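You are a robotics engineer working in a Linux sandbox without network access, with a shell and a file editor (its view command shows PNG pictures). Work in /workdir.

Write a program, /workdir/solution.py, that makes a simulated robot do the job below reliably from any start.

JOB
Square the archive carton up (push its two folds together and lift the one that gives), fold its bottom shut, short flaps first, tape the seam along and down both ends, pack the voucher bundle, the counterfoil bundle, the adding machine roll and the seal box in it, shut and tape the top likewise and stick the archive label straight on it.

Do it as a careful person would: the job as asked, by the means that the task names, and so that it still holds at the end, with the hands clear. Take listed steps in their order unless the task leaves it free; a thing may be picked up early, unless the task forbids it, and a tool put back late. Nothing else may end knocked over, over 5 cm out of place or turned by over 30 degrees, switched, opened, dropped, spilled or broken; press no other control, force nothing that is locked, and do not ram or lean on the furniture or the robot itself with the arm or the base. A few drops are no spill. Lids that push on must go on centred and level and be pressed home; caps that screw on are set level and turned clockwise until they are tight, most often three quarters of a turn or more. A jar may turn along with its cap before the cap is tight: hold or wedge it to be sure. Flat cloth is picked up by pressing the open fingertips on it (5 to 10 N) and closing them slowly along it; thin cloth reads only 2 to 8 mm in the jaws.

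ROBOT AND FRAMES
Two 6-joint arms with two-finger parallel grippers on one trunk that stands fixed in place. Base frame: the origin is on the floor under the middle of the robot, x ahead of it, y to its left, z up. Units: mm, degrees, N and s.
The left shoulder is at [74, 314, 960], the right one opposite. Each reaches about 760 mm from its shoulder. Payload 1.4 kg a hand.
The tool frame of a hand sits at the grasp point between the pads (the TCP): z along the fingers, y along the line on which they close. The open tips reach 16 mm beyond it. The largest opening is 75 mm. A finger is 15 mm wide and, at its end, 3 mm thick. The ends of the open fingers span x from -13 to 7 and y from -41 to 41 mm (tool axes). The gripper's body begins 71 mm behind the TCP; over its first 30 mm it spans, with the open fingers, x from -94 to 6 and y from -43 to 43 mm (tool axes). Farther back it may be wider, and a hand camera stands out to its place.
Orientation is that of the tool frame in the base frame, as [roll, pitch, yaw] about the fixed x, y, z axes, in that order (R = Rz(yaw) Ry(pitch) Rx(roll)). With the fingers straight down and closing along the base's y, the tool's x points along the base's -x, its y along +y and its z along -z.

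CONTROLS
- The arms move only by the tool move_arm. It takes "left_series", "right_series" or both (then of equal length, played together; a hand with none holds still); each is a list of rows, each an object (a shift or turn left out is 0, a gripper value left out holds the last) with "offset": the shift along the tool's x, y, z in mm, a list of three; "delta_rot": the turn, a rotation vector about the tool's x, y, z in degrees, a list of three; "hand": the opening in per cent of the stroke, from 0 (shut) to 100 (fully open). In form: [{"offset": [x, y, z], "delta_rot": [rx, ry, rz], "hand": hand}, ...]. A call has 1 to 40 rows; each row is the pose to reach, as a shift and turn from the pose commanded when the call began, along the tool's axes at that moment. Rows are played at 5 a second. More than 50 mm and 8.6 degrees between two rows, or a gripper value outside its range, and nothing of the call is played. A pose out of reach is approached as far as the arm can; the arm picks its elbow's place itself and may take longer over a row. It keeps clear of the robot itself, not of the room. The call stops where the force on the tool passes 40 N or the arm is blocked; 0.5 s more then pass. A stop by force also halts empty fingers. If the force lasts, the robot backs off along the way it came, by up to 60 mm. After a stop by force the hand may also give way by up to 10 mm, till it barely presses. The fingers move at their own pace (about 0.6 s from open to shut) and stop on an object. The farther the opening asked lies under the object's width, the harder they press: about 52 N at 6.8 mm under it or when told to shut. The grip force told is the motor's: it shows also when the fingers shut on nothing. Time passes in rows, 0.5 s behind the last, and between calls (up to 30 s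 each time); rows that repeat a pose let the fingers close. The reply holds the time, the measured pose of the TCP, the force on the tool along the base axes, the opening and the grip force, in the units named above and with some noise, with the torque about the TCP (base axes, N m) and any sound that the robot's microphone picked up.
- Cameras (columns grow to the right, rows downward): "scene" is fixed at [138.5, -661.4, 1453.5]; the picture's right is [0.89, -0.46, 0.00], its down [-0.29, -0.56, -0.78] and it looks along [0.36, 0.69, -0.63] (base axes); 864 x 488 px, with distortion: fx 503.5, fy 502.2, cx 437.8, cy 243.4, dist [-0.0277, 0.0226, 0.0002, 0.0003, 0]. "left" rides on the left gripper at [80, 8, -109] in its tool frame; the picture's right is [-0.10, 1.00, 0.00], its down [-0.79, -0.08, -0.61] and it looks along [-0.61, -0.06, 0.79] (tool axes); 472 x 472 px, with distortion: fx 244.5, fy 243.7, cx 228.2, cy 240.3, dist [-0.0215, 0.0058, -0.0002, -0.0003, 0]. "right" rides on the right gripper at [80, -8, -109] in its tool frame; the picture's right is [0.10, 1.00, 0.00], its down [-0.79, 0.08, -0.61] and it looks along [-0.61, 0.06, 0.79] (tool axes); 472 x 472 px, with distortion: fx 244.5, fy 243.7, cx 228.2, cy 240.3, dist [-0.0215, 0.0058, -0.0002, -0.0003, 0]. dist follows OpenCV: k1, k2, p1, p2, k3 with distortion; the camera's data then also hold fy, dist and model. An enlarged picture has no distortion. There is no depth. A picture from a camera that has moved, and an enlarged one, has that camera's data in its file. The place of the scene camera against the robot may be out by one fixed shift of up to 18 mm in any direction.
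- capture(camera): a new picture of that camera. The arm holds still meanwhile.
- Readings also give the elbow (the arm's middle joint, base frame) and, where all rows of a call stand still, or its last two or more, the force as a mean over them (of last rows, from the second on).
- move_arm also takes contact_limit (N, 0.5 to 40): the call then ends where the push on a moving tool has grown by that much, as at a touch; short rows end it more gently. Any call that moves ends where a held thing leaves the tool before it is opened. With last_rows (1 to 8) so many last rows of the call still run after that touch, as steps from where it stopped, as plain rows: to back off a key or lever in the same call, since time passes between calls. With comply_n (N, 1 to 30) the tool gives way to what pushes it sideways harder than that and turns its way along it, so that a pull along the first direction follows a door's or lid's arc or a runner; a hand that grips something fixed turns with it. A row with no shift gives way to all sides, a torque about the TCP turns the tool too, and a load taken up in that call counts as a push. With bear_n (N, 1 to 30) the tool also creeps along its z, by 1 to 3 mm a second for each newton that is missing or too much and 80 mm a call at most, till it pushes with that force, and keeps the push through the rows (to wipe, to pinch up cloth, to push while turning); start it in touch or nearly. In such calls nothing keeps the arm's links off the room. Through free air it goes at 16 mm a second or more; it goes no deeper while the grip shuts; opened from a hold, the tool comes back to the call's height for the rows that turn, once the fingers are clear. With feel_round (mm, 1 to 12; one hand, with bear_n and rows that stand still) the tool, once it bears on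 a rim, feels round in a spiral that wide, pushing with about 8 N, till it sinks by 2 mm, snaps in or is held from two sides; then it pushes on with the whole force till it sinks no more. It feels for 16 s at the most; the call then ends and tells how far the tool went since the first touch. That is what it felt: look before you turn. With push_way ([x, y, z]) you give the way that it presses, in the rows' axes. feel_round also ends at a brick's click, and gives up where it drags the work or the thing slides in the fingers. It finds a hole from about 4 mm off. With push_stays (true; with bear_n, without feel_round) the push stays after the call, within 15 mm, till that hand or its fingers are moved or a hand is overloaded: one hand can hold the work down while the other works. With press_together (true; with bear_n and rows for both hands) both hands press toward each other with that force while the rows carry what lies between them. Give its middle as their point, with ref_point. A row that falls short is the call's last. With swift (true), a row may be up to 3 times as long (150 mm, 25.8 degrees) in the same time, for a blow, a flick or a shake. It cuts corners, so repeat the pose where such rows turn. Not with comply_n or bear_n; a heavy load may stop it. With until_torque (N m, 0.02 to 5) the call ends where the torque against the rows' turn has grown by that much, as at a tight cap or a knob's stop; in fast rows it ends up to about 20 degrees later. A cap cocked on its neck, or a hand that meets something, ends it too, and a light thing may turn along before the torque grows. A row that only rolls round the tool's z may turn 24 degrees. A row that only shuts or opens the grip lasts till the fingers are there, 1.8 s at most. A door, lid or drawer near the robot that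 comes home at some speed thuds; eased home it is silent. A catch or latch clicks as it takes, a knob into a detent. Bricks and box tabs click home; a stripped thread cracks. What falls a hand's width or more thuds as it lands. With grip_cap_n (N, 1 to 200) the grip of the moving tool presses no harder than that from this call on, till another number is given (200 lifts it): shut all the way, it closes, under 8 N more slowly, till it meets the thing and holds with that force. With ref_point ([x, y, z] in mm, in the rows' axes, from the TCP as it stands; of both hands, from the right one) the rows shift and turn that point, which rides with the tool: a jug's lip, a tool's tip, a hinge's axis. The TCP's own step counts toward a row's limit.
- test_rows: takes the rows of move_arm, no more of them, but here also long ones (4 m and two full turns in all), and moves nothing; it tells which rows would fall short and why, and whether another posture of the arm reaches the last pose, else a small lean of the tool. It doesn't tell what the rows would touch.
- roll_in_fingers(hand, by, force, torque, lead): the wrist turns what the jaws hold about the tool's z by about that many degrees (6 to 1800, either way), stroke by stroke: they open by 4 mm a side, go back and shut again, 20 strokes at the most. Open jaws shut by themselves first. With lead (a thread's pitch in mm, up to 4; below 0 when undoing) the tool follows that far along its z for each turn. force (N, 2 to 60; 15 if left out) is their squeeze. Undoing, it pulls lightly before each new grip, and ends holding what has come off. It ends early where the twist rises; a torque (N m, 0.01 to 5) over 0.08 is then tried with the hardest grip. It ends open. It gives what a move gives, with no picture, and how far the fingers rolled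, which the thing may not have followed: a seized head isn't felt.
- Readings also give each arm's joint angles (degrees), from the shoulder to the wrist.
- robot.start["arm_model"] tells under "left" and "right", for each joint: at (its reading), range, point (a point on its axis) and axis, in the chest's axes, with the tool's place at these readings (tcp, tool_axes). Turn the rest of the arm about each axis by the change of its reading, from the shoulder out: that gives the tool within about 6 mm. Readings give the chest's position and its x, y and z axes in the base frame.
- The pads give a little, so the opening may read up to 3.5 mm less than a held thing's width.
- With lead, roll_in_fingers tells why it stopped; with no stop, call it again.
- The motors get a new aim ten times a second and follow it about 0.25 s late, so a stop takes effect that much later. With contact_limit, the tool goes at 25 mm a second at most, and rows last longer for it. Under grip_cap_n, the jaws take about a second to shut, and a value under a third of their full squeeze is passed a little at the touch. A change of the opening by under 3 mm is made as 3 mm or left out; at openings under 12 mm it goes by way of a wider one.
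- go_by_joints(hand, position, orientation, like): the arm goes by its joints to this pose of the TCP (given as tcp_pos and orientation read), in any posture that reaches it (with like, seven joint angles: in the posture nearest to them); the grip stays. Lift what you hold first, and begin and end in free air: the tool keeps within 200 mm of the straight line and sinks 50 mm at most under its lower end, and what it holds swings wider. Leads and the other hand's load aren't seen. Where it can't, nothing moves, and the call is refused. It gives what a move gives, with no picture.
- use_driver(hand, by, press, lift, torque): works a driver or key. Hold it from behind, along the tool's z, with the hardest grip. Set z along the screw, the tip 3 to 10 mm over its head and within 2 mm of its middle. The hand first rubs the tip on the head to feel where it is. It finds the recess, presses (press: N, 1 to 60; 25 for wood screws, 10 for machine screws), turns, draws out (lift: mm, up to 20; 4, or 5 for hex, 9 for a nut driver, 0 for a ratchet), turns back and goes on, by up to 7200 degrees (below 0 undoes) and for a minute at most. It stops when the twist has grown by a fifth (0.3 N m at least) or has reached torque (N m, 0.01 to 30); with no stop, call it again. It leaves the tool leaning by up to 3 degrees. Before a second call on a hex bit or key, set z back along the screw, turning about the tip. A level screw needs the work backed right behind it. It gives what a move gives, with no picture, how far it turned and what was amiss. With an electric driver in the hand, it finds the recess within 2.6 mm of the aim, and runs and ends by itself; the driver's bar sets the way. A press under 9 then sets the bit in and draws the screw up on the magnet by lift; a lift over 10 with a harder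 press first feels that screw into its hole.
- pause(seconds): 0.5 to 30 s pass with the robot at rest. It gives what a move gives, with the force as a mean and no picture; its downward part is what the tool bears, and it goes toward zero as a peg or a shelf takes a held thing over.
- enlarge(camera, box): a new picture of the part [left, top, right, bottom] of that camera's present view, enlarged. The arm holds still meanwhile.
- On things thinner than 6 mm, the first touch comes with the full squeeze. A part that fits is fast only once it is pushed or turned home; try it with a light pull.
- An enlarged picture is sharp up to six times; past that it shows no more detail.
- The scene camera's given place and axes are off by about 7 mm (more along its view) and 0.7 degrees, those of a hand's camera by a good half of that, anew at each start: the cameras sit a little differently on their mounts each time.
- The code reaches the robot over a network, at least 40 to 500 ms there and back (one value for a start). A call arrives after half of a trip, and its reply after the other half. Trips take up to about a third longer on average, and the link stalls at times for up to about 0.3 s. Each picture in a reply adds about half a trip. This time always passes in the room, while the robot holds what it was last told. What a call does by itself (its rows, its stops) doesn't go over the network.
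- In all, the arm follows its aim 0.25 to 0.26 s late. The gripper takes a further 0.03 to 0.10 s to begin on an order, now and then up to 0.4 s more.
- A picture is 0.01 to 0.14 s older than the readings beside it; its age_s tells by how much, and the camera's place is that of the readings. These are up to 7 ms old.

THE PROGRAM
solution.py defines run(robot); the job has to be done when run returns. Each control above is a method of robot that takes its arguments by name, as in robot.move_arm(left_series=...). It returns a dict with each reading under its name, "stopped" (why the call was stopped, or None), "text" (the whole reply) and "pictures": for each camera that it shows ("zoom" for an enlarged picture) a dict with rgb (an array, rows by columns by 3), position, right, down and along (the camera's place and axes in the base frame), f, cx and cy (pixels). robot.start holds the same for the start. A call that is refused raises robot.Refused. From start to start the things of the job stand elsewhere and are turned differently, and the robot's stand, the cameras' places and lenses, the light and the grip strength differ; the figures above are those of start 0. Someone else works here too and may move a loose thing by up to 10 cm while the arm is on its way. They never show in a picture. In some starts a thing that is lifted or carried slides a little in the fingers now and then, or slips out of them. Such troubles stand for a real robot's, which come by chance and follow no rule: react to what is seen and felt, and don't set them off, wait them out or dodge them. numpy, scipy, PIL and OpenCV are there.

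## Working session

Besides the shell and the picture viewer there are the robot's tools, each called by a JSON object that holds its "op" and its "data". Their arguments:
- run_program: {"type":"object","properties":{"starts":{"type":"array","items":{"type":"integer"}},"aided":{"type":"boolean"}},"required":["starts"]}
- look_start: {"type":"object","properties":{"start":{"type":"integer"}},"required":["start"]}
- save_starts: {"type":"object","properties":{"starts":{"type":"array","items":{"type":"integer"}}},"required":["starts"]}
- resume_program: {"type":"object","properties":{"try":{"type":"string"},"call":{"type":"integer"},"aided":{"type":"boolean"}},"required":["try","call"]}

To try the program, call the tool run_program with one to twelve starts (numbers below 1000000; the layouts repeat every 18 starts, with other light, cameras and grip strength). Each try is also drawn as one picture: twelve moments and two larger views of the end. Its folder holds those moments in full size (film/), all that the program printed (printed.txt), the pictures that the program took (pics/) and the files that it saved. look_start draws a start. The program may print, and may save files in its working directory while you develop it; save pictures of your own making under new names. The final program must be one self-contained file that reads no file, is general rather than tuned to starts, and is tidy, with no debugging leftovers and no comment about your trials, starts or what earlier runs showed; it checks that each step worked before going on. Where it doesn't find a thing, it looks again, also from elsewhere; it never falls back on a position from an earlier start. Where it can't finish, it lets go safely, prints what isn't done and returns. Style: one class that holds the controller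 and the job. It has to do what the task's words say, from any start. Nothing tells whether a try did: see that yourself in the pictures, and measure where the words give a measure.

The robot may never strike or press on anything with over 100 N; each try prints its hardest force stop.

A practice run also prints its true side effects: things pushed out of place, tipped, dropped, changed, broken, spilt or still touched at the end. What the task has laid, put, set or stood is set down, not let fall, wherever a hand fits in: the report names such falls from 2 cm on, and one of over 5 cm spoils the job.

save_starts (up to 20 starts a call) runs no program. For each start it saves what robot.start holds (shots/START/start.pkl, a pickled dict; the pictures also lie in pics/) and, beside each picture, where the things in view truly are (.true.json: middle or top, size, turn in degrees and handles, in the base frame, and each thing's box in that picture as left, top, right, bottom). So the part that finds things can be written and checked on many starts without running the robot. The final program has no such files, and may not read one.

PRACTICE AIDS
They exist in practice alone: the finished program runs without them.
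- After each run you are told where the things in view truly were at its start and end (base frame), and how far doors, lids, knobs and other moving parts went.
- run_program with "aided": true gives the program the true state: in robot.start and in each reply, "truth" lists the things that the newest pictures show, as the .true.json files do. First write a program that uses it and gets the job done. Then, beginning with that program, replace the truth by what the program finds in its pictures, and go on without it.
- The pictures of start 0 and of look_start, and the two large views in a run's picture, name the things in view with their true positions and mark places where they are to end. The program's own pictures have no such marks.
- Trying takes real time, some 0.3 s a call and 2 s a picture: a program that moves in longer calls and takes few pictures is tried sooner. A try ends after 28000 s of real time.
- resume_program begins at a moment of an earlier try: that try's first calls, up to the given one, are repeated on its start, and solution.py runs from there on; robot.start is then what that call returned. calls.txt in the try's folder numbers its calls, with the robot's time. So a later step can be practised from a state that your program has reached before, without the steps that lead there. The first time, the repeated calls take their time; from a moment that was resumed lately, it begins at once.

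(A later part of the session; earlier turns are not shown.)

```bash
cd /workdir; cat src/e_erect.py
```

```text
    # ------------------------------------------------------------------ squaring and turning the carton

    def find_carton(self, guess=None, shape=None):
        self.find('carton', [(shape or self.shapes['carton'], self.places['carton'] if guess is None else guess)])

    def attempt(self, action, *arguments):
        """Do an action, and tell whether it went through; if not, let go."""
        try:
            action(*arguments)
            return True
        except (RuntimeError, self.robot.Refused) as trouble:
            print(f'Trouble: {trouble}')
            self.let_go()
            return False

    def persist(self, action, *arguments):
        """Try an action till it goes through, four times at most."""
        if not any(self.attempt(action, *arguments) for _ in range(3)):
            action(*arguments)

    def let_go(self):
        """Stop pushing, open the fingers unless they carry something, and draw back and up from what they touch."""
        busy = [hand for hand, arm in self.arms.items()
                if arm.push.any() or arm.load.name or self.clearance(self.balls(hand, arm.q)) < 15]
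        for hand in busy:
            arm = self.arms[hand]
            with suppress(RuntimeError, self.robot.Refused):
                self.move(**{hand: self.where(hand)}, push=FREE, least=3)
                if arm.opening > 1 and not arm.load.name:
                    self.grip(hand, arm.opening + 12)
                away = backed(self.where(hand), 30)
                self.move(**{hand: [away, shifted(away, -10, 0, 60)]}, speed=80)

    def change(self, action, shape, height, place='carton'):
        """Repeat an action till the carton is seen to have this shape, with its middle at this height."""
        for _ in range(3):
            self.attempt(action)
            p = shifted(self.places[place], z=height - self.places[place][2, 3])
            if self.find('carton', [(shape, p), (self.shapes['carton'], self.places['carton'])]) == 0:
                return
        raise RuntimeError('the carton does not take its shape')

    def approach(self, ways, opening=SHUT, speed=60):
        """Travel to the first pose of each hand's way to the carton, then follow the rest of it."""
        self.travel(opening=opening, **{hand: way[0] for hand, way in ways.items()})
        self.move(**{hand: way[1:] for hand, way in ways.items()}, speed=speed)

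    def press(self, push, **options):
        """Stay, and let the hands' pushes grow or fade."""
        self.move(**{hand: self.goal(hand) for hand in push}, push=push, **{'least': 3, **options})

    def slide_flat(self):
        """Slide the flat carton under two fingertips to where both of its folds can be reached."""
        start, end = self.places['carton'], self.places['flat']
        fingers = {'left': pose(leaning(-30, 20), (0, 60, 11), TIP), 'right': pose(leaning(30, 20), (0, -200, 14), TIP)}
        self.approach(both(lambda hand: [shifted(start @ fingers[hand], z=up) for up in (45, 0)]))
        self.press(both(lambda hand: (0, 0, -5)))
        shifts = both(lambda hand: ((end - start) @ fingers[hand])[:3, 3])
        self.move(**both(lambda hand: [blend(start, end, t) @ fingers[hand] for t in (.25, .5, .75, 1)]), speed=50,
                  push=both(lambda hand: 2 * shifts[hand] / (np.linalg.norm(shifts[hand]) + 5) + (0, 0, -5)))
        for _ in range(2):
            for hand in HANDS:
                self.firm(hand, vec(0, 0, 1))
            self.press(both(lambda hand: self.arms[hand].push))
        self.press(FREE)
        self.move(**both(lambda hand: shifted(end @ fingers[hand], z=50)), speed=100)
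        self.find_carton(end)

    def push_folds(self):
        """Squeeze the two folds, lift the right one, and bend the walls past square so that they spring back to it."""
        for _ in range(3):
            if (abs(self.places['carton'] - self.places['flat'])[:2, [0, 3]] > ((1, 18), (.07, 7))).any():
                self.slide_flat()
        flat = self.places['carton']
        axes = flat[:3, :3]

        def left(y, z):
            return flat @ pose(rot(x=-29) @ facing((.1, 0, -1), (-1, 0, 0)), (0, y, z), (3, 3, 15))

        def right(y, z, roll=0., lean=2., outward=.15, height=12.):
            return flat @ pose(rot(x=-lean) @ facing((outward, 0, -1), (-cos(roll), -sin(roll), 0)), (0, y, z),
                               (-(2 + height) * sin(roll), (3 + .29 * height) * cos(roll), 14 - height))

        def arc(angle):
            return right(-106 - 153 * cos(angle), 6 + 153 * sin(angle), np.interp(angle, (35, 70), (0, 85)),
                         np.interp(angle, (60, 85, 110, 150), (2, 14, 14, 0)), .15 + angle / 400,
                         np.interp(angle, (14, 45, 90), (11, 16, 20)))

        self.approach({'left': [left(126, z) for z in (70, 20, -2)], 'right': [right(-274, z) for z in (80, 30, 11)]})
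        self.press({'left': (0, 0, -3), 'right': (0, 0, -1)})
        self.move(left(108, -2), right(-256, 11), speed=25, hold=2)
        self.move(left(111, -2), right(-259, 11), least=3, push={'left': axes @ (0, -5, -3), 'right': axes @ (0, 5, 0)})
        self.move(right=right(-256, 50), speed=25)
        for force in (14, 20, 26):
            self.press({'left': axes @ (0, -force, -5), 'right': axes @ (0, force, -2)}, least=4)
        for first, last, across, down in ((14, 25, 14, 4), (25, 40, 9, 4), (40, 70, 6, 8), (70, 88, 3.5, 14)):
            self.move(self.goal('left'), [arc(angle) for angle in np.linspace(first, last, 4)[1:]], speed=70,
                      push={'left': axes @ (0, -.6 * across, -1), 'right': axes @ (0, across, -down)})
        self.move([left(130, 12), left(150, 70), left(290, 200)], push=FREE)
        for first, last, across, down in ((88, 100, 1, 13), (100, 115, 0, 7), (115, 132, 0, 6)):
            self.move(right=[arc(angle) for angle in np.linspace(first, last, 4)[1:]], speed=70,
                      push={'right': axes @ (0, across, -down)})
        self.call('pause', seconds=6)
        self.move(right=[arc(115), arc(100), shifted(arc(90), 0, -30, 30)], speed=80, push=FREE)

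    def square_up(self):
        self.find_carton()
        self.change(self.push_folds, lying(tube_shape()), LYING)

    def upend(self, height):
        """Lift the lying carton by its upper flap and stand it on its far end, at the place of work."""
        carton, work, length = self.places['carton'], self.places['work'], height - DESK + 105

        def way(hand, side, slant):
            def pinch(place, tilt, yaw=0.):
                along, aside = vec(cos(tilt), 0, -sin(tilt)), vec(0, SIDE[hand], 0)
                return pose(rot(z=yaw) @ facing(cos(slant) * along - sin(slant) * aside, aside), place)

            def arc(tilt, up):
                return apply(work, (151 * sin(tilt) - length * cos(tilt) - 76, side,
                                    DESK + length * sin(tilt) + 151 * cos(tilt) + up))

            start, yaw = apply(carton, (-105, side, 80)), yaw_of(carton)
            lifted = [pinch([*(start + (arc(70, 0) - start) * part)[:2], arc(tilt, 22)[2]], tilt, yaw * (1 - part))
                      for tilt, part in ((12, 0), (30, .25), (50, .6), (70, 1))]
            lowered = [pinch(arc(tilt, up), min(tilt, 85)) for tilt, up in ((78, 0), (84, -2), (90, -2))]
            return [backed(pinch(start, 12, yaw), 45), pinch(start, 12, yaw)] + lifted + lowered

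        del self.obstacles['carton']
        options = [(hand, SIDE[hand] * side, slant) for side in (40, 70, 0) for hand in HANDS for slant in (30, 15, 45)]
        hand, side, slant = self.best(options, lambda option: self.strain(option[0], way(*option), 10, 34))
        poses = way(hand, side, slant)
        self.add_obstacle('carton', carton, ((-121, -115, -77), (height - DESK, 115, 79)))
        self.approach({hand: poses[:2]}, {hand: 34}, 80)
        if self.grip(hand, 0) < .8:
            raise RuntimeError('the fingers missed the flap')
        self.move(**{hand: poses[2:6]}, speed=80, spin=30)
        self.move(**{hand: poses[6:]}, speed=35, spin=20)
        self.grip(hand, 22)
        self.move(**{hand: [backed(poses[-1], 40), shifted(backed(poses[-1], 50), z=45)]}, speed=80)

    def stand_tube(self):
        self.change(lambda: self.upend(ON_FLAPS), tube_shape(), ON_FLAPS, 'work')

    def tumble(self):
        """Clamp the carton by its end walls and lay it down with its open end toward the robot."""
        carton = self.places['carton']

        def clamp(hand, x, z, turn, out=0.):
            pitch = 55 - turn * (hand == 'left')
            slant = min(24, np.degrees(np.arcsin(.22 / cos(pitch)))) if hand == 'left' else 23
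            inward, along = vec(0, -SIDE[hand], 0), vec(sin(pitch), 0, -cos(pitch))
            return carton @ pose(facing(cos(slant) * inward + sin(slant) * along, along),
                                 (x, SIDE[hand] * (112 + out), z + DESK - ON_FLAPS), (-2, 0, 14))

        self.approach(both(lambda hand: [clamp(hand, -58, 130, 0, out) for out in (25, 1)]), {'left': 46, 'right': 0})
        self.press(both(lambda hand: carton[:3, :3] @ (0, -10 * SIDE[hand], .5)), least=4)
        way = ((0, -58, 18), (20, -48, 18), (45, -11, 18), (70, 14, 18), (84, 14, 12), (84, 14, 0), (86, 14, -3))
        self.move(**both(lambda hand: [clamp(hand, x, 130 * cos(turn) + 134 * sin(turn) + up, turn)
                                       for turn, x, up in way]), speed=70, spin=25, least=2)
        self.move(**both(lambda hand: clamp(hand, 14, 134, 86)), push=FREE, least=3)
        self.move(**both(lambda hand: clamp(hand, 14, 142, 80, 20)))

    def turn_over(self):
        self.change(self.tumble, lying(tube_shape(bottom=TAPED)), LYING)
        self.change(lambda: self.upend(UPRIGHT), tube_shape(bottom=TAPED), UPRIGHT, 'work')

    def twist(self, turn):
        """Turn the standing carton about its middle between two fingers: left by its sides, right by its ends."""
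        carton = self.places['carton']
        fingers = ({'left': (leaning(-75, 36, -15), (77, 80), (1, 0, 0)),
                    'right': (leaning(15, 30), (-77, -85), (-1, 0, 0))} if turn > 0 else
                   {'left': (leaning(-60, 28, -25), (12, 113), (0, 1, 0)),
                    'right': (leaning(15, 28, 15), (-12, -113), (0, -1, 0))})
        drift = np.clip((self.places['work'] - carton)[:2, 3], -15, 15)

        def swung(part):
            return shifted(carton, *part * drift) @ frame(yaw=part * (turn + 2 * np.sign(turn)))

        def finger(hand, part, out, up=0):
            rotation, place, normal = fingers[hand]
            tool = pose(rotation, (*place, LID - 28), TIP)
            edges = apply(tool, FINGER_EDGES)
            inside = ((edges - (*place, 0)) @ normal)[edges[:, 2] < LID].min()
            return swung(part) @ shifted(tool, *vec(*normal) * (out - inside) + (0, 0, up))

        def squeeze(part):
            return both(lambda hand: swung(part)[:3, :3] @ fingers[hand][2] * (-4 if turn < 0 else 0))

        self.approach(both(lambda hand: [finger(hand, 0, *at) for at in ((22, 60), (18, 0), (1, 0))]), speed=100)
        self.press(squeeze(0))
        self.move(**both(lambda hand: [finger(hand, part / 6, 0) for part in range(7)]), speed=60, push=squeeze(1))
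        self.places['carton'] = shifted(carton, *drift) @ frame(yaw=turn)
        self.press(FREE)
        self.move(**both(lambda hand: [finger(hand, 1, 20), finger(hand, 1, 30, 70)]))

    def swivel(self, yaw, within=6):
        for _ in range(4):
            turn = yaw - yaw_of(self.places['carton'])
            if abs(turn) < within:
                return
            self.attempt(self.twist, turn)
            self.find('carton', [(self.shapes['carton'], self.places['carton'])], turn=max(25, abs(turn)))
        raise RuntimeError('the carton does not turn')
```

```bash
cd /workdir; cat src/b_motion.py
```

```text
class CartonJob:
    """The controller of both arms, their eyes and the job. A step that goes wrong raises RuntimeError."""

    def __init__(self, robot):
        self.robot = robot
        self.arms = both(lambda hand: self.read_model(robot.start, hand))
        self.scene = SimpleNamespace(mount=np.eye(4), shot=None)
        self.obstacles, self.white = {}, {}
        self.places, self.shapes, self.latest = {}, {}, []
        self.note(robot.start)
        for hand in HANDS:
            self.adopt(hand)
        self.scene.shot = self.read_picture('scene', robot.start['pictures']['scene'])

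    # ------------------------------------------------------------------ the arms' model

    @staticmethod
    def read_model(start, hand):
        model, joints, chest = start['arm_model'][hand], [0, 1, 3, 4, 5, 6], vec(*start['chest position'])
        u, _, vt = np.linalg.svd(np.array(model['tool_axes']).T)
        limits = np.array(model['range'], float)[joints].T
        limits[0, 2] = LEAST_ELBOW
        return SimpleNamespace(
            zero=np.array(model['at'])[joints], limits=limits,
            points=np.array(model['point'])[joints] + chest, axes=unit(np.array(model['axis'])[joints]),
            tool=pose(u @ vt, model['tcp'] + chest), offsets=np.zeros(6), base=np.zeros(3), flex=1.,
            mount=np.eye(4), load=NO_LOAD)

    def links(self, hand, q):
        """How each link has moved from the model's posture."""
        arm, link, links = self.arms[hand], np.eye(4), []
        for axis, point, angle in zip(arm.axes, arm.points, q - arm.zero):
            link = link @ pose(rot(*axis * angle), point, point)
            links.append(link)
        return links

    def read_pose(self, hand, q):
        """The tool's pose as the robot reads it at these joint angles."""
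        return self.links(hand, q)[-1] @ self.arms[hand].tool

    def sag(self, hand, q):
        """The angles by which the links bend under their own weight."""
        arm, links = self.arms[hand], self.links(hand, q)
        centres = np.vstack([(arm.points[1:4] + arm.points[2:5]) / 2, arm.points[5],
                             arm.points[5] + 50 * arm.tool[:3, 2]])
        torque, moment, mass = np.zeros(6), np.zeros(3), 0
        for i, link_mass in ((5, .7), (4, .4), (3, .45), (2, 1.), (1, 1.5)):
            moment, mass = moment + link_mass * apply(links[i], centres[i - 1]), mass + link_mass
            lever = (moment - mass * apply(links[i], arm.points[i])) / 1000
            torque[i] = cross(lever, (0, 0, -9.81)) @ (links[i][:3, :3] @ arm.axes[i])
        return FLEX * torque + PLAY * np.tanh(torque / .1)

    def bend(self, hand, q):
        return self.arms[hand].offsets + self.arms[hand].flex * self.sag(hand, q)

    def true_pose(self, hand, q):
        return shifted(self.read_pose(hand, q + self.bend(hand, q)), *self.arms[hand].base)

    def jacobian(self, hand, q, point=(0, 0, 0)):
        """The tool's pose, and how a point of it shifts (m) and turns for a radian of each joint."""
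        arm, links = self.arms[hand], self.links(hand, q)
        tool = links[-1] @ arm.tool
        place, columns = apply(tool, point), []
        for link, axis, on_axis in zip(links, arm.axes, arm.points):
            axis = link[:3, :3] @ axis
            columns.append([*cross(axis, place - apply(link, on_axis)) / 1000, *axis])
        return tool, np.array(columns).T

    def inverse_kinematics(self, hand, target, q, rounds=30):
        """The joint angles near q for a true pose, and by how much they miss it; the turn yields before the place."""
        arm = self.arms[hand]
        low, high = arm.limits + vec([3], [-3])
        q = np.clip(q, low, high)
        for i in range(rounds):
            if i < 2 or i % 3 == 0:
                bend = self.bend(hand, q)
            tool, slope = self.jacobian(hand, q + bend)
            slope *= vec(1000, 1000, 1000, 35, 35, 35)[:, None]
            shift, turn = target[:3, 3] - arm.base - tool[:3, 3], rotvec(target[:3, :3] @ tool[:3, :3].T)
            error, step = np.r_[shift, 35 * np.radians(turn)], np.zeros(6)
            for _ in range(2):
                slope[:, (q <= low) & (step < 0) | (q >= high) & (step > 0)] = 0
                damping = 20 + 30 * np.linalg.norm(error)
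                step = np.degrees(np.linalg.solve(slope.T @ slope + damping * np.eye(6), slope.T @ error))
            if abs(step).max() < .01:
                break
            q = np.clip(q + step * min(1, 25 / abs(step).max()), low, high)
        return q, vec(np.linalg.norm(shift), np.linalg.norm(turn))

    def posture(self, hand, target):
        """The best joint angles for a pose, and by how much they miss it."""
        arm = self.arms[hand]
        reach = target[:3, 3] - arm.points[0]
        heading = vec(-SIDE[hand] * np.degrees(np.arctan2(reach[1], reach[0])), 0, 0, 0, 0, 0)
        found = []
        for seed in (arm.goal_q, *(heading + p for p in POSTURES)):
            found.append(self.inverse_kinematics(hand, target, seed))
            if found[-1][1].sum() < 1:
                break
        return min(found, key=lambda item: item[1].sum())

    def strain(self, hand, way, room=6, opening=None, others=None):
        """How badly the hand would follow these poses: 0 if it reaches all of them with room to spare."""
        q, worst = self.posture(hand, way[0])[0], 0
        for target in way:
            q, miss = self.inverse_kinematics(hand, target, q)
            worst = max(worst, miss.sum() + max(0, room - self.clearance(self.balls(hand, q, opening), others)))
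        return worst

    @staticmethod
    def best(options, cost, enough=1.):
        """The first option whose cost is small enough, else the one that costs least."""
        tried = []
        for option in options:
            tried.append((cost(option), len(tried), option))
            if tried[-1][0] <= enough:
                break
        return min(tried)[2]

    def balls(self, hand, q, opening=None):
        """Balls that fill the arm and what it holds; those of the two fingers come first."""
        arm = self.arms[hand]
        links = self.links(hand, q + arm.offsets)
        opening = arm.opening if opening is None else opening
        spread = np.outer(opening / 2 + .6 * FINGER[:, 3], (0, 1, 0, 0))
        tool = np.vstack([FINGER + spread, FINGER - spread, PALM, arm.load.balls])
        tool[:, :3] = apply(links[-1] @ arm.tool, tool[:, :3])
        _, shoulder, elbow, wrist, knuckle, _ = map(apply, links, arm.points)
        housing = elbow + 50 * cross(unit(wrist - elbow), links[2][:3, :3] @ arm.axes[2])
        balls = np.vstack([tool, [*knuckle, 40], [*knuckle - 40 * links[4][:3, :3] @ arm.axes[4], 38],
                           np.c_[np.linspace(housing, wrist, 6), [74, 72, 60, 50, 44, 42]],
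                           np.c_[np.linspace(shoulder, elbow, 5), [48, 48, 46, 52, 70]]])
        return balls + (*arm.base, 0)

    def add_obstacle(self, name, p, points):
        """Keep clear of the box, square to the pose p, that holds these points of its frame."""
        low, high = np.min(points, axis=0), np.max(points, axis=0)
        self.obstacles[name] = (p @ frame(*(low + high) / 2), (high - low) / 2)

    def clearance(self, balls, others=None):
        """The least room between these balls and the obstacles or other balls."""
        room = 999
        for centre, half in self.obstacles.values():
            outside = abs((balls[:, :3] - centre[:3, 3]) @ centre[:3, :3]) - half
            distance = np.linalg.norm(np.maximum(outside, 0), axis=1) + np.minimum(outside.max(1), 0)
            room = min(room, (distance - balls[:, 3]).min())
        if others is not None:
            room = min(room, (cdist(balls[:, :3], others[:, :3]) - balls[:, 3:] - others[:, 3]).min())
        return room

    # ------------------------------------------------------------------ motion

    def call(self, control, **arguments):
        reply = getattr(self.robot, control)(**arguments)
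        self.note(reply)
        if reply['stopped']:
            for hand in HANDS:
                self.adopt(hand)
                if f'({hand} hand): the held thing left' in reply['stopped']:
                    self.release(hand)
            raise RuntimeError(reply['stopped'])
        return reply

    def note(self, reply):
        for hand, arm in self.arms.items():
            if hand + '_tcp_pos' in reply:
                arm.q = np.array(reply[hand + '_joint angles'])[[0, 1, 3, 4, 5, 6]]
                arm.opening, arm.force = reply[hand + '_opening'], vec(*reply[hand + '_wrist_force'])

    def where(self, hand):
        return self.true_pose(hand, self.arms[hand].q)

    def goal(self, hand):
        return self.true_pose(hand, self.arms[hand].goal_q)

    def adopt(self, hand):
        """Take the measured pose as the commanded one, as the robot does at a stop."""
        arm = self.arms[hand]
        arm.goal_q, arm.command, arm.exact = arm.q.copy(), self.read_pose(hand, arm.q), False
        arm.push, arm.trim, arm.next_trim = np.zeros(3), np.zeros(6), np.zeros(6)

    def release(self, hand):
        """Note that what the hand held now lies beneath it."""
        arm, (x, y, _) = self.arms[hand], self.where(hand)[:3, 3]
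        if arm.load.name in GOODS:
            board, half = self.obstacles['goods board']
            height = BOARD if (abs(apply(inverse(board), (x, y, 0))) < half)[:2].all() else DESK
            self.places[arm.load.name] = pose(self.places[arm.load.name][:3, :3], (x, y, height))
        arm.load = NO_LOAD

    def anchor(self, hand):
        """In free air, give an absolute command, so that the commanded pose is known exactly."""
        arm = self.arms[hand]
        command = self.command(hand, arm.goal_q, np.zeros(3), np.zeros(6))
        angles = Rotation.from_matrix(command[:3, :3]).as_euler('xyz', degrees=True)
        try:
            self.call('go_by_joints', hand=hand, position=command[:3, 3].tolist(), orientation=angles.tolist(),
                      like=np.insert(arm.goal_q, 2, 0).tolist())
        except self.robot.Refused:
            return
        arm.command, arm.exact = command, True
        arm.push, arm.trim, arm.next_trim = np.zeros(3), np.zeros(6), np.zeros(6)

    def command(self, hand, q, push, trim):
        """The pose to command so that the soft arm, at q, carries its load and pushes with this force."""
        load = self.arms[hand].load
        torque = push @ self.jacobian(hand, q, load.contact)[1][:3]
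        if load.weight:
            torque += load.weight * self.jacobian(hand, q, load.middle)[1][2]
        return self.read_pose(hand, q + GIVE * torque + trim)

    def firm(self, hand, normal=None):
        """With the next move, make up for the arm's lag, except along the normal of what it touches."""
        arm = self.arms[hand]
        lag = arm.goal_q - arm.q
        if normal is not None:
            slope = normal @ self.jacobian(hand, arm.q, arm.load.contact)[1][:3]
            lag = lag - GIVE * slope * (slope @ lag) / (slope @ (GIVE * slope))
        most = GIVE * (8, 8, 8, 2, 2, 2)
        arm.next_trim = np.clip(arm.trim + .8 * lag, -most, most)

    def plan(self, ways, speed, spin, least):
        """The joint angles of each row along straight lines through the hands' waypoints."""
        count = max(map(len, ways.values()))
        ways = {hand: [self.goal(hand)] + way + way[-1:] * (count - len(way)) for hand, way in ways.items()}
        rows = {hand: [self.arms[hand].goal_q] for hand in ways}
        for i in range(count):
            length = max((apart(*way[i:i + 2]) * 5 / (speed, spin)).max() for way in ways.values())
            steps = max(least, int(np.ceil(length - 1e-3)))
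            for (hand, way), j in itertools.product(ways.items(), range(steps)):
                target = blend(way[i], way[i + 1], (j + 1) / steps)
                q, miss = self.inverse_kinematics(hand, target, rows[hand][-1])
                if (miss > (10, 35)).any():
                    raise RuntimeError(f'the {hand} hand cannot reach {target[:3, 3].round()}')
                rows[hand].append(q)
        return rows

    def move(self, left=None, right=None, speed=200, spin=40, least=1, **options):
        """Move the hands along straight lines through true poses, one or a list of them for each."""
        ways = {hand: way if isinstance(way, list) else [way]
                for hand, way in zip(HANDS, (left, right)) if way is not None}
        self.play(self.plan(ways, speed, spin, least), **options)

    def play(self, rows, push=None, opening=None, hold=0, **options):
        """Play rows of joint angles. A hand's push (N) grows evenly on the way and stays after it."""
        states = {}
        for hand, angles in rows.items():
            arm = self.arms[hand]
            force = (push or {}).get(hand, arm.push)
            if not np.any(force) and np.any(arm.push):
                arm.next_trim = np.zeros(6)
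            states[hand] = np.c_[angles, np.linspace(np.r_[arm.push, arm.trim], np.r_[force, arm.next_trim],
                                                     len(angles))]
        steps = [both(lambda hand: (None, self.arms[hand].command))]
        for i in range(1, len(angles)):
            for parts in itertools.count(1):
                new = [{hand: (state, self.command(hand, *np.split(state, (6, 9))))
                        for hand, state in ((h, s[i - 1] + (s[i] - s[i - 1]) * t) for h, s in states.items())}
                       for t in np.linspace(0, 1, parts + 1)[1:]]
                if parts > 8 or all((apart(a[hand][1], b[hand][1]) < (49, 8.4)).all()
                                    for a, b in zip(steps[-1:] + new, new) for hand in rows):
                    break
            steps += new
        steps = steps[1:] + steps[-1:] * hold
        for chunk in np.array_split(steps, -(-len(steps) // 40)):
            series = {hand + '_series': [self.row(hand, step[hand][1], opening) for step in chunk] for hand in rows}
            self.call('move_arm', **series, **options)
            for hand in rows:
                arm = self.arms[hand]
                (arm.goal_q, arm.push, arm.trim), arm.command = np.split(chunk[-1][hand][0], (6, 9)), chunk[-1][hand][1]

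    def row(self, hand, command, opening):
        change = inverse(self.arms[hand].command) @ command
        row = {'offset': change[:3, 3].tolist(), 'delta_rot': rotvec(change[:3, :3]).tolist()}
        if opening and hand in opening:
            row['hand'] = float(np.clip(opening[hand] / .75, 0, 100))
        return row

    def grip(self, hand, opening, cap=200):
        """Open the fingers to so many mm, or shut them with a force of cap at most."""
        arm = self.arms[hand]
        self.call('move_arm', grip_cap_n=cap, **{hand + '_series': [self.row(hand, arm.command, {hand: opening})]})
        return arm.opening

    def route(self, hand, start, end, opening, others):
        """Postures that lead from start to end, clear of the obstacles and of other balls."""
        arm, ends = self.arms[hand], (start, end)
        rooms = [self.clearance(self.balls(hand, q, opening), others) for q in ends]

        def clear(way):
            return all(self.clearance(self.balls(hand, q, opening), others)
                       >= min(18, *(room - 1 + abs(q - e).max() / 2 for room, e in zip(rooms, ends)))
                       for a, b in zip(way, way[1:]) for q in np.linspace(a, b, int(abs(b - a).max() / 3) + 2)[1:])

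        def detours():
            yield []
            for d in (40, 80, 130, 190):
                up, back = ([self.inverse_kinematics(hand, away(self.true_pose(hand, q)), q)[0] for q in ends]
                            for away in (lambda p: shifted(p, -.2 * d, 0, d), lambda p: backed(p, .6 * d)))
                yield from (up[:1], up[1:], up, [back[0], up[1]], [up[0], back[1]], back)
            random = np.random.default_rng(0)
            for _ in range(300):
                spread = random.uniform(.3, 1.5) * vec(15, 25, 25, 25, 20, 15)
                yield [np.clip(random.normal(q, spread), arm.limits[0] + 3, arm.limits[1] - 3) for q in ends]

        for via in detours():
            if clear([start, *via, end]):
                return np.array([start, *via, end])
        raise RuntimeError(f'the {hand} hand finds no free way')

    def travel(self, left=None, right=None, opening=None):
        """Go through free air to a pose or a posture for each hand; an idle hand makes room."""
        ends = {hand: end if np.ndim(end) == 1 else self.posture(hand, end)[0]
                for hand, end in zip(HANDS, (left, right)) if end is not None}
        for hand, arm in self.arms.items():
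            if hand not in ends and not (arm.push.any() or arm.load.name) and abs(arm.goal_q - PARKED).max() > 10:
                ends[hand] = PARKED
        widths = both(lambda hand: max(self.arms[hand].opening, (opening or {}).get(hand, 0)))
        now = both(lambda hand: self.arms[hand].goal_q)

        def leg(hands, postures):
            still = self.balls(OTHER[hands[0]], postures[OTHER[hands[0]]]) if len(hands) == 1 else None
            ways = {hand: self.route(hand, postures[hand], ends[hand], widths[hand], still) for hand in hands}
            turns = {hand: np.r_[0, np.cumsum(abs(np.diff(ways[hand], axis=0)).max(1) + 1e-6)] for hand in hands}
            count = int(max(turn[-1] for turn in turns.values()) / 7) + 3
            return {hand: np.array([np.interp(np.linspace(0, turn[-1], count), turn, joint)
                                    for joint in ways[hand].T]).T for hand, turn in turns.items()}

        legs = [leg(list(ends), now)]
        if len(ends) == 2:
            rooms = [self.room_between(*pair) for pair in zip(*map(legs[0].get, HANDS))]
            if min(rooms) < min(15, rooms[0] - 2, rooms[-1] - 2):
                first = max(HANDS, key=lambda hand: self.room_between(**{**now, hand: ends[hand]}))
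                legs = [leg([first], now), leg([OTHER[first]], {**now, first: ends[first]})]
        for hand in ends:
            self.arms[hand].next_trim = np.zeros(6)
        for rows in legs:
            self.play(rows, opening=opening, push=FREE)
        for hand in ends:
            if not self.arms[hand].exact and self.clearance(self.balls(hand, ends[hand])) > 12:
                self.anchor(hand)

    def room_between(self, left, right):
        a, b = self.balls('left', left), self.balls('right', right)
        return (cdist(a[:, :3], b[:, :3]) - a[:, 3:] - b[:, 3]).min()

    # ------------------------------------------------------------------ pictures

    def read_picture(self, camera, picture):
        u, _, vt = np.linalg.svd(np.c_[picture['right'], picture['down'], picture['along']])
        lens = np.array([[picture['f'], 0, picture['cx']], [0, picture.get('fy', picture['f']), picture['cy']],
                         [0, 0, 1]])
        shot = SimpleNamespace(camera=camera, rgb=np.ascontiguousarray(picture['rgb']), lens=lens,
                               dist=vec(*picture.get('dist', [0] * 5)), told=pose(u @ vt, picture['position']),
                               q=both(lambda hand: self.arms[hand].q), free=None,
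                               opening=both(lambda hand: self.arms[hand].opening))
        if camera != 'scene':
            shot.told = inverse(self.read_pose(camera, shot.q[camera])) @ shot.told
        self.place_picture(shot)
        return shot

    def camera_pose(self, shot):
        if shot.camera == 'scene':
            return shot.told @ self.scene.mount
        return self.true_pose(shot.camera, shot.q[shot.camera]) @ shot.told @ self.arms[shot.camera].mount

    def place_picture(self, shot):
        """Work out the camera's true pose, and which pixels the arms leave free."""
        shot.pose, free = self.camera_pose(shot), np.ones(shot.rgb.shape[:2], np.uint8)
        if shot.camera != 'scene':
            tool = self.true_pose(shot.camera, shot.q[shot.camera])
            finger = np.array([(9, -3, 18), (-5, -3, 18), (9, 6, 18), (-5, 6, 18), (9, -3, -60), (9, 30, -60),
                               (-96, -3, -55), (-96, 24, -55)]) + (0, shot.opening[shot.camera] / 2, 0)
            body = list(itertools.product((-96, 9), (-53, 53), (-58, -135)))
            for part in (finger, finger * (1, -1, 1), body):
                outline = cv2.convexHull(project(shot, apply(tool, part)).round().astype(np.int32))
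                cv2.fillConvexPoly(free, outline, 0)
        for hand in HANDS:
            balls = self.balls(hand, shot.q[hand], shot.opening[hand])
            if hand == shot.camera:
                balls = balls[2 * len(FINGER) + len(PALM):]
            for ball in balls:
                sight = ball[:3] - shot.pose[:3, 3]
                if sight @ shot.pose[:3, 2] > .5 * np.linalg.norm(sight) > .6 * ball[3]:
                    axes = facing(sight, shot.pose[:3, 0] + .01)[:, :2].T * (1.15 * ball[3] + 4)
                    rim = ball[:3] + np.c_[cos(np.arange(0, 360, 30)), sin(np.arange(0, 360, 30))] @ axes
                    cv2.fillConvexPoly(free, np.clip(project(shot, rim), -9000, 9000).round().astype(np.int32), 0)
        shot.free = cv2.erode(free, np.ones((5, 5)), borderValue=0)

    def capture(self, hand):
        return self.read_picture(hand, self.call('capture', camera=hand)['pictures'][hand])

    def enlarge(self, centre, radius):
        """Pictures of a place by the scene camera: one, or none if it does not see the place."""
        shot = self.scene.shot
        self.place_picture(shot)
        size, pixel = shot.rgb.shape[1::-1], project(shot, centre)
        half = shot.lens[0, 0] * radius / np.linalg.norm(shot.pose[:3, 3] - centre)
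        low, high = np.clip([pixel - half, pixel + half], 0, size).astype(int)
        if min(high - low) < max(20, half / 2):
            return []
        reply = self.call('enlarge', camera='scene', box=[*low.tolist(), *high.tolist()])
        return [self.read_picture('scene', reply['pictures']['zoom'])]

    def survey(self):
        """Pictures of the desk from many postures, taken well above anything that stands on it."""
        self.add_obstacle('deck', frame(), ((-150, -500, 600), (150, 500, 890)))
        self.add_obstacle('desk', frame(), ((250, -1000, 600), (1200, 1000, DESK + 100)))
        self.add_obstacle('leaflet', LEAFLET, ((-360, -170, 45), (360, 170, 65)))
        shots = []
        for i, q in enumerate(SURVEY):
            self.travel(vec(*q), vec(*q), SHUT)
            shots += [self.capture(hand) for hand in HANDS]
            if i in (3, 5):
                shots += self.enlarge(vec(740, -70, 880), 300) + self.enlarge(vec(470, -90, 770), 520)
        return shots
```

```bash
cd /workdir; cat src/d_sight.py src/a_shapes.py
```

```text
    # ------------------------------------------------------------------ finding things

    def likeness(self, shots, shape, p, moves, step):
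        """How well the pictures show the shape at the pose p after each of these moves (x, y, z, yaw): 0 to 1."""
        turns, which = np.unique(moves[:, 3], return_inverse=True)
        turns = np.array([p[:3, :3] @ rot(z=yaw) for yaw in turns])
        centres = apply(p, moves[:, :3])
        size = np.ptp(corners(shape), axis=0).max()
        sums, counts = np.zeros((2, len(moves))), np.zeros((2, len(moves)))
        for shot in shots:
            blur = np.clip(.5 * step * shot.lens[0, 0] / np.linalg.norm(shot.pose[:3, 3] - p[:3, 3]), .6, 12)
            image = cv2.GaussianBlur(shot.rgb.astype(np.float32), (0, 0), blur) / self.white[shot.camera]
            image = np.dstack([image, shot.free.astype(np.float32)])

            def pixels(points):
                places = np.einsum('tij,nj->tni', turns, points)[which] + centres[:, None]
                return project(shot, places).astype(np.float32)

            def read(at):
                return np.vstack([cv2.remap(image, part, None, cv2.INTER_LINEAR)
                                  for part in np.array_split(at, len(at) // 30000 + 1)])

            edges, spots = samples(shape, apply(inverse(p), shot.pose[:3, 3]), size / (8 if step > 2 else 20))
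            if not len(edges) or not len(spots):
                continue
            at = pixels(edges[:, :3])
            across = (pixels(edges[:, :3] + edges[:, 3:]) - at)[..., ::-1] * np.float32([1, -1])
            across *= (.6 + blur) / (np.linalg.norm(across, axis=2, keepdims=True) + 1e-6)
            a, b, inside = read(at + across), read(at - across), read(pixels(spots[:, :3]))
            contrast = np.linalg.norm((a - b)[..., :3], axis=2)
            tint = np.log(inside[..., :3] + .03) - np.log(spots[:, 3:] + .03)
            shade = tint.mean(2, keepdims=True)
            fit = np.exp(-(((tint - shade) / .17) ** 2).sum(2) - (shade[..., 0] / .9) ** 2)
            for i, (value, free) in enumerate(((contrast / (contrast + .15), a[..., 3] * b[..., 3]),
                                               (fit, inside[..., 3]))):
                sums[i] += (value * free).mean(1)
                counts[i] += free.mean(1)
        return (.65, .35) @ (sums / (counts + .15)) * np.clip(counts[0] / .45, 0, 1)

    def locate(self, shots, shape, guess, reach=25, turn=10, lift=0):
        """The pose near the guess at which the pictures show the shape best, and how well they do."""
        radius = np.linalg.norm(corners(shape)[:, :2], axis=1).max()

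        def search(p, step, *spans):
            grids = (np.linspace(-span, span, 2 * int(np.ceil(span / unit_step - .01)) + 1)
                     for span, unit_step in zip(spans, (step, step, step, np.degrees(1.5 * step / radius))))
            moves = np.array(list(itertools.product(*grids)))
            scores, found = self.likeness(shots, shape, p, moves, step), []
            while scores.max() > -1 and len(found) < 4:
                best = moves[scores.argmax()]
                found.append((p @ frame(*best), scores.max()))
                scores[np.linalg.norm(moves[:, :2] - best[:2], axis=1) < 2.5 * step] = -1
            return found

        step = np.clip(reach / 8, 3, min(radius / 5, 13))
        found = search(guess, step, reach, reach, lift, turn)
        while step > .7:
            spans = step, step, step * (lift > 0), np.degrees(1.5 * step / radius) * (turn > 0)
            step /= 2 if step < 5 else 2.5
            found = sorted((search(p, step, *spans)[0] for p, _ in found), key=lambda item: -item[1])
            found = found[:3 if step > 2.5 else 1]
        return found[0]

    def level(self, shots, height):
        """Shift the frame in which the arms and cameras were calibrated up by height."""
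        for arm in self.arms.values():
            arm.base = arm.base + (0, 0, height)
        told = self.scene.shot.told
        self.scene.mount = inverse(told) @ shifted(told @ self.scene.mount, z=height)
        for shot in shots:
            self.place_picture(shot)

    def search(self, shots, options, turn):
        """Which of these (shape, pose) the pictures show, there or a hand's width off: (score, index, pose)."""
        found = []
        for index, (shape, guess) in enumerate(options):
            for reach, most, doubt in ((24, 12, 0), (120, 180, .03)):
                p, score = self.locate(shots, shape, guess, reach, min(turn, most))
                found.append((score - doubt, index, p))
        return max(found, key=lambda item: item[0])

    def hide_behind_carton(self, shots, place):
        """Do not use the scene camera's pixels where the carton stands in front of a place."""
        centre, half = self.obstacles['carton']
        box = apply(centre, half * list(itertools.product((-1, 1), repeat=3)))
        for shot in shots:
            if shot.camera == 'scene' and np.diff(cdist([shot.pose[:3, 3]], [centre[:3, 3], place])) > 50:
                cv2.fillConvexPoly(shot.free, cv2.convexHull(project(shot, box).round().astype(np.int32)), 0)

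    def viewpoints(self, hands, centre, distance, attempt):
        """Postures with room round them from which the hands' cameras see a place; others at each attempt."""
        postures, others = {}, None
        for hand in hands:
            options = (pose(leaning(-SIDE[hand] * (heading + (0, -22, 18)[attempt % 3]), lean), centre,
                            (15, 0, distance * part - 109))
                       for part in (1, .85, 1.15) for lean in (48, 38, 58, 28) for heading in (62, 45, 25, 80, 0))
            view = self.best(options, lambda p: self.strain(hand, [p], 25, 0, others), 3)
            postures[hand] = self.posture(hand, view)[0]
            others = self.balls(hand, postures[hand], 0)
        return postures

    def find(self, name, options, hands=HANDS, turn=25, shots=None):
        """Look for a thing, from several sides if need be; note where it is, and tell which (shape, pose) it has."""
        guess = options[0][1]
        points = np.vstack([apply(p, corners(shape)) for shape, p in options])
        centre, radius = (points.min(0) + points.max(0)) / 2, np.linalg.norm(np.ptp(points, axis=0)) / 2
        self.add_obstacle(name, guess, apply(inverse(guess), points))
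        for attempt in range(4):
            if attempt or not shots:
                distance = np.clip(2.1 * radius + 40 * attempt, 280, 400)
                postures = self.viewpoints(hands, centre, distance, attempt)
                if not self.attempt(self.travel, *map(postures.get, HANDS), SHUT):
                    continue
                shots = [self.capture(hand) for hand in hands] + self.enlarge(centre, radius + 120)
            if 'carton' in self.obstacles:
                self.hide_behind_carton(shots, centre)
            score, index, p = self.search(shots, options, turn)
            if score > {'carton': .32, 'label': .55}.get(name, .37):
                self.places[name], self.shapes[name], self.latest = p, options[index][0], shots
                self.add_obstacle(name, p, corners(self.shapes[name]))
                return index
        raise RuntimeError(f'the {name} is not to be seen')

    def look_round(self):
        """Calibrate, find all things of the job and choose the place of work between them."""
        shots = self.survey()
        leaflet = self.calibrate(shots)
        shots = [shots[i] for i in (0, 1, 2, 3, 4, 5, 6, 7, 10, 11, -2, -1)]
        label = self.locate(shots, LABEL_SHAPE, frame(405, -375, 834), 190, 10)[0]
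        label = self.locate(shots, LABEL_SHAPE, label, 12, 4, 18)[0]
        self.level(shots, 840 - label[2, 3])
        leaflet = self.locate(shots, LEAFLET_SHAPE, shifted(leaflet, z=840 - label[2, 3]), 200, 3)[0]
        self.add_obstacle('leaflet', leaflet, ((-210, -160, -20), (210, 151, 0)))
        self.add_obstacle('desk', frame(), ((250, -1000, 600), (1200, 1000, DESK)))
        self.find('label', [(LABEL_SHAPE, shifted(label, z=840 - label[2, 3]))], ['right'], 10, shots)
        feeder = self.places['feeder'] = shifted(self.places['label'], z=DESK - 840)
        self.add_obstacle('feeder', feeder, ((-33, -60, 0), (86, 60, 87)))
        self.add_obstacle('tape board', feeder, ((-58, -235, 0), (222, 95, 12)))
        self.add_obstacle('tape sign', feeder, ((212, -235, 0), (222, 95, 28)))
        self.find('gun', [(GUN_SHAPE, feeder @ frame(97, -213, 41, -90))], ['right'], 15, shots)
        for name, good in GOODS.items():
            turn = 0 if good[0][0] == good[0][1] else 90
            guess = self.locate(shots, good_shape(*good), frame(510, 270, BOARD), 200, turn)[0]
            self.find(name, [(good_shape(*good), guess)], ['left'], turn, shots)
        voucher, counterfoil = (self.places[name][:3, 3] for name in list(GOODS)[:2])
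        board = pose(facing((0, 0, 1), voucher - counterfoil), (voucher + counterfoil) / 2)
        self.add_obstacle('goods board', board, ((-142, -80, -12), (142, 80, 0)))
        self.find('carton', [(FLAT_SHAPE, frame(455, 40, DESK))], HANDS, 35, shots)

        right = feeder[1, 3] + 95
        left = apply(board, [(x, y, 0) for x in (-140, 140) for y in (-80, 80)])[:, 1].min()
        near, far = feeder[0, 3] - 88, apply(leaflet, (0, -151, 0))[0]
        y = right + 288 + np.clip((left - right - 460) / 3, 0, 20)
        self.places['flat'] = frame(min(480 - .3 * max(y, 0), far - 130), y, DESK)
        self.places['work'] = frame(np.clip(440, near + 112, far - 150), np.clip(-30, right + 144, left - 146))


def slab(x, y, z):
    """A level rectangle over these ranges of x and y."""
    return vec((x[0], y[0], z), (x[1], y[0], z), (x[1], y[1], z), (x[0], y[1], z))


def upright(x, half_width, low, high):
    """An upright rectangle that faces along x."""
    return vec((x, -half_width, low), (x, half_width, low), (x, half_width, high), (x, -half_width, high))


def disc(x, y, z, radius):
    angles = np.arange(0, 360, 22.5)
    return np.c_[x + radius * cos(angles), y + radius * sin(angles), 0 * angles + z]


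def prism(top, height, colour):
    """The faces of a solid, each with its colour; only the top's is known."""
    bottom = top - (0, 0, height)
    return [(top, colour)] + [(vec(top[i - 1], top[i], bottom[i], bottom[i - 1]), None) for i in range(len(top))]


def good_shape(size, colour):
    x, y, z = size
    return prism(disc(0, 0, z, x / 2) if x == y else slab((-x / 2, x / 2), (-y / 2, y / 2), z), z, colour)


def tube_shape(top=OPEN, bottom=OPEN):
    """The carton about its middle, with its (short, long) flaps folded by so many degrees at either end."""
    faces = []
    for yaw, half_width, out, hinge, kind in ((0, 113, 78, 45, 1), (90, 78, 113, 42, 0),
                                              (180, 113, 78, 45, 1), (270, 78, 113, 42, 0)):
        high, low = (LID if end == TAPED else hinge + 76 * (end[kind] == 0) for end in (top, bottom))
        parts = [(upright(out, half_width, -low, high), TAN)]
        for up, end in ((1, top), (-1, bottom)):
            angle, edge = end[kind], vec(0, half_width - 4, 0)
            root = vec(out - 1.5 * sin(angle), 0, up * (hinge + 2 * sin(angle)))
            tip = root + 76 * vec(-sin(angle), 0, up * cos(angle))
            if end != TAPED:
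                parts += [(vec(root - edge, root + edge, tip + edge, tip - edge), TAN)] * (angle > 0)
            elif kind:
                parts += [(slab((24, out), (-113, 113), up * LID), TAN)]
            else:
                parts += [(slab((0, out), (-24, 24), up * LID), TAPE), (upright(out, 24, -up * 10, up * LID), TAPE)]
        faces += [(part @ rot(z=yaw).T, colour) for part, colour in parts]
    return faces


def placed(shape, p):
    return [(apply(p, face), colour) for face, colour in shape]


def corners(shape):
    return np.vstack([face for face, _ in shape])


def lying(shape):
    """A shape laid down with its top toward the robot."""
    return placed(shape, pose(rot(y=-90)))


# The leaflet leans back, about here, behind the place of work.
LEAFLET = pose(facing((-cos(31), 0, sin(31)), (0, -1, 0)), (735, -80, 883))
LEAFLET_SHAPE = [(slab((-210, 210), (-151, 151), 0), (1, 1, 1))]
FLAT_SHAPE = [(slab(x, y, z), TAN) for x, y, z in (
    ((-45, 45), (-260, -40), 12), ((-121, -45), (-258, -42), 12), ((45, 121), (-258, -42), 12),
    ((-42, 42), (-40, 110), 9), ((-118, -42), (-38, 108), 9), ((42, 118), (-38, 108), 9),
    ((-121, 121), (-108, 108), 2), ((-118, 118), (-258, -112), 3))]
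LABEL_SHAPE = [(slab((-57, 57), (-38, 38), 0), WHITE)]
GUN_SHAPE = [(disc(-105.5, 58.5, 24, 36.5), RED), (disc(-105.5, 58.5, 23.5, 54), None),
             *prism(slab((-291, -170), (21, 41), 14), 30, RED)]
GUN_BALLS = vec((0, 0, -12, 16), (0, 0, 12, 16), (-12, 24, 0, 14), (-105, 57, 0, 54), (-240, 32, 0, 22),
                (-280, 32, 0, 25), (-50, 20, 0, 26))
GUN_GRASP = pose(facing((0, 0, -1), (1, 0, 0)), (-193, 32, 4))
FINGER_EDGES = np.vstack([np.linspace(vec(*a) * (1, side, 1), vec(*b) * (1, side, 1), 40) for side in (1, -1)
                          for a, b in (((7, 3, 15), (7, 20, -60)), ((-2, 3, 14), (-57, 12, -40)))])


def samples(shape, eye, spacing):
    """Points that the eye sees on the shape's edges, with their directions, and on its faces, with their colours."""
    edges, spots = [], []
    for face, colour in shape:
        for a, b in zip(face, np.roll(face, 1, axis=0)):
            count = max(1, round(np.linalg.norm(b - a) / spacing))
            edges += [[*a + (b - a) * (i + .5) / count, *unit(b - a)] for i in range(count)]
        if colour is not None:
            spots += [[*face.mean(0) + part * (corner - face.mean(0)), *colour]
                      for corner in face[::len(face) // 4] for part in (.45, .8)]
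    points = np.array(edges + spots)
    seen, sights = np.ones(len(points), bool), points[:, :3] - eye
    for face, _ in shape:
        normal = unit(cross(face[1] - face[0], face[2] - face[1]))
        depth = (face[0] - eye) @ normal / (sights @ normal + 1e-9)
        inward = unit(np.cross(normal, np.roll(face, -1, axis=0) - face))
        inside = ((eye + sights * depth[:, None]) @ inward.T - (face * inward).sum(1)).min(1) > 0
        seen &= ~(inside & ((1 - depth) * abs(sights @ normal) > 1.8))
    return points[:len(edges)][seen[:len(edges)]], points[len(edges):][seen[len(edges):]]
```

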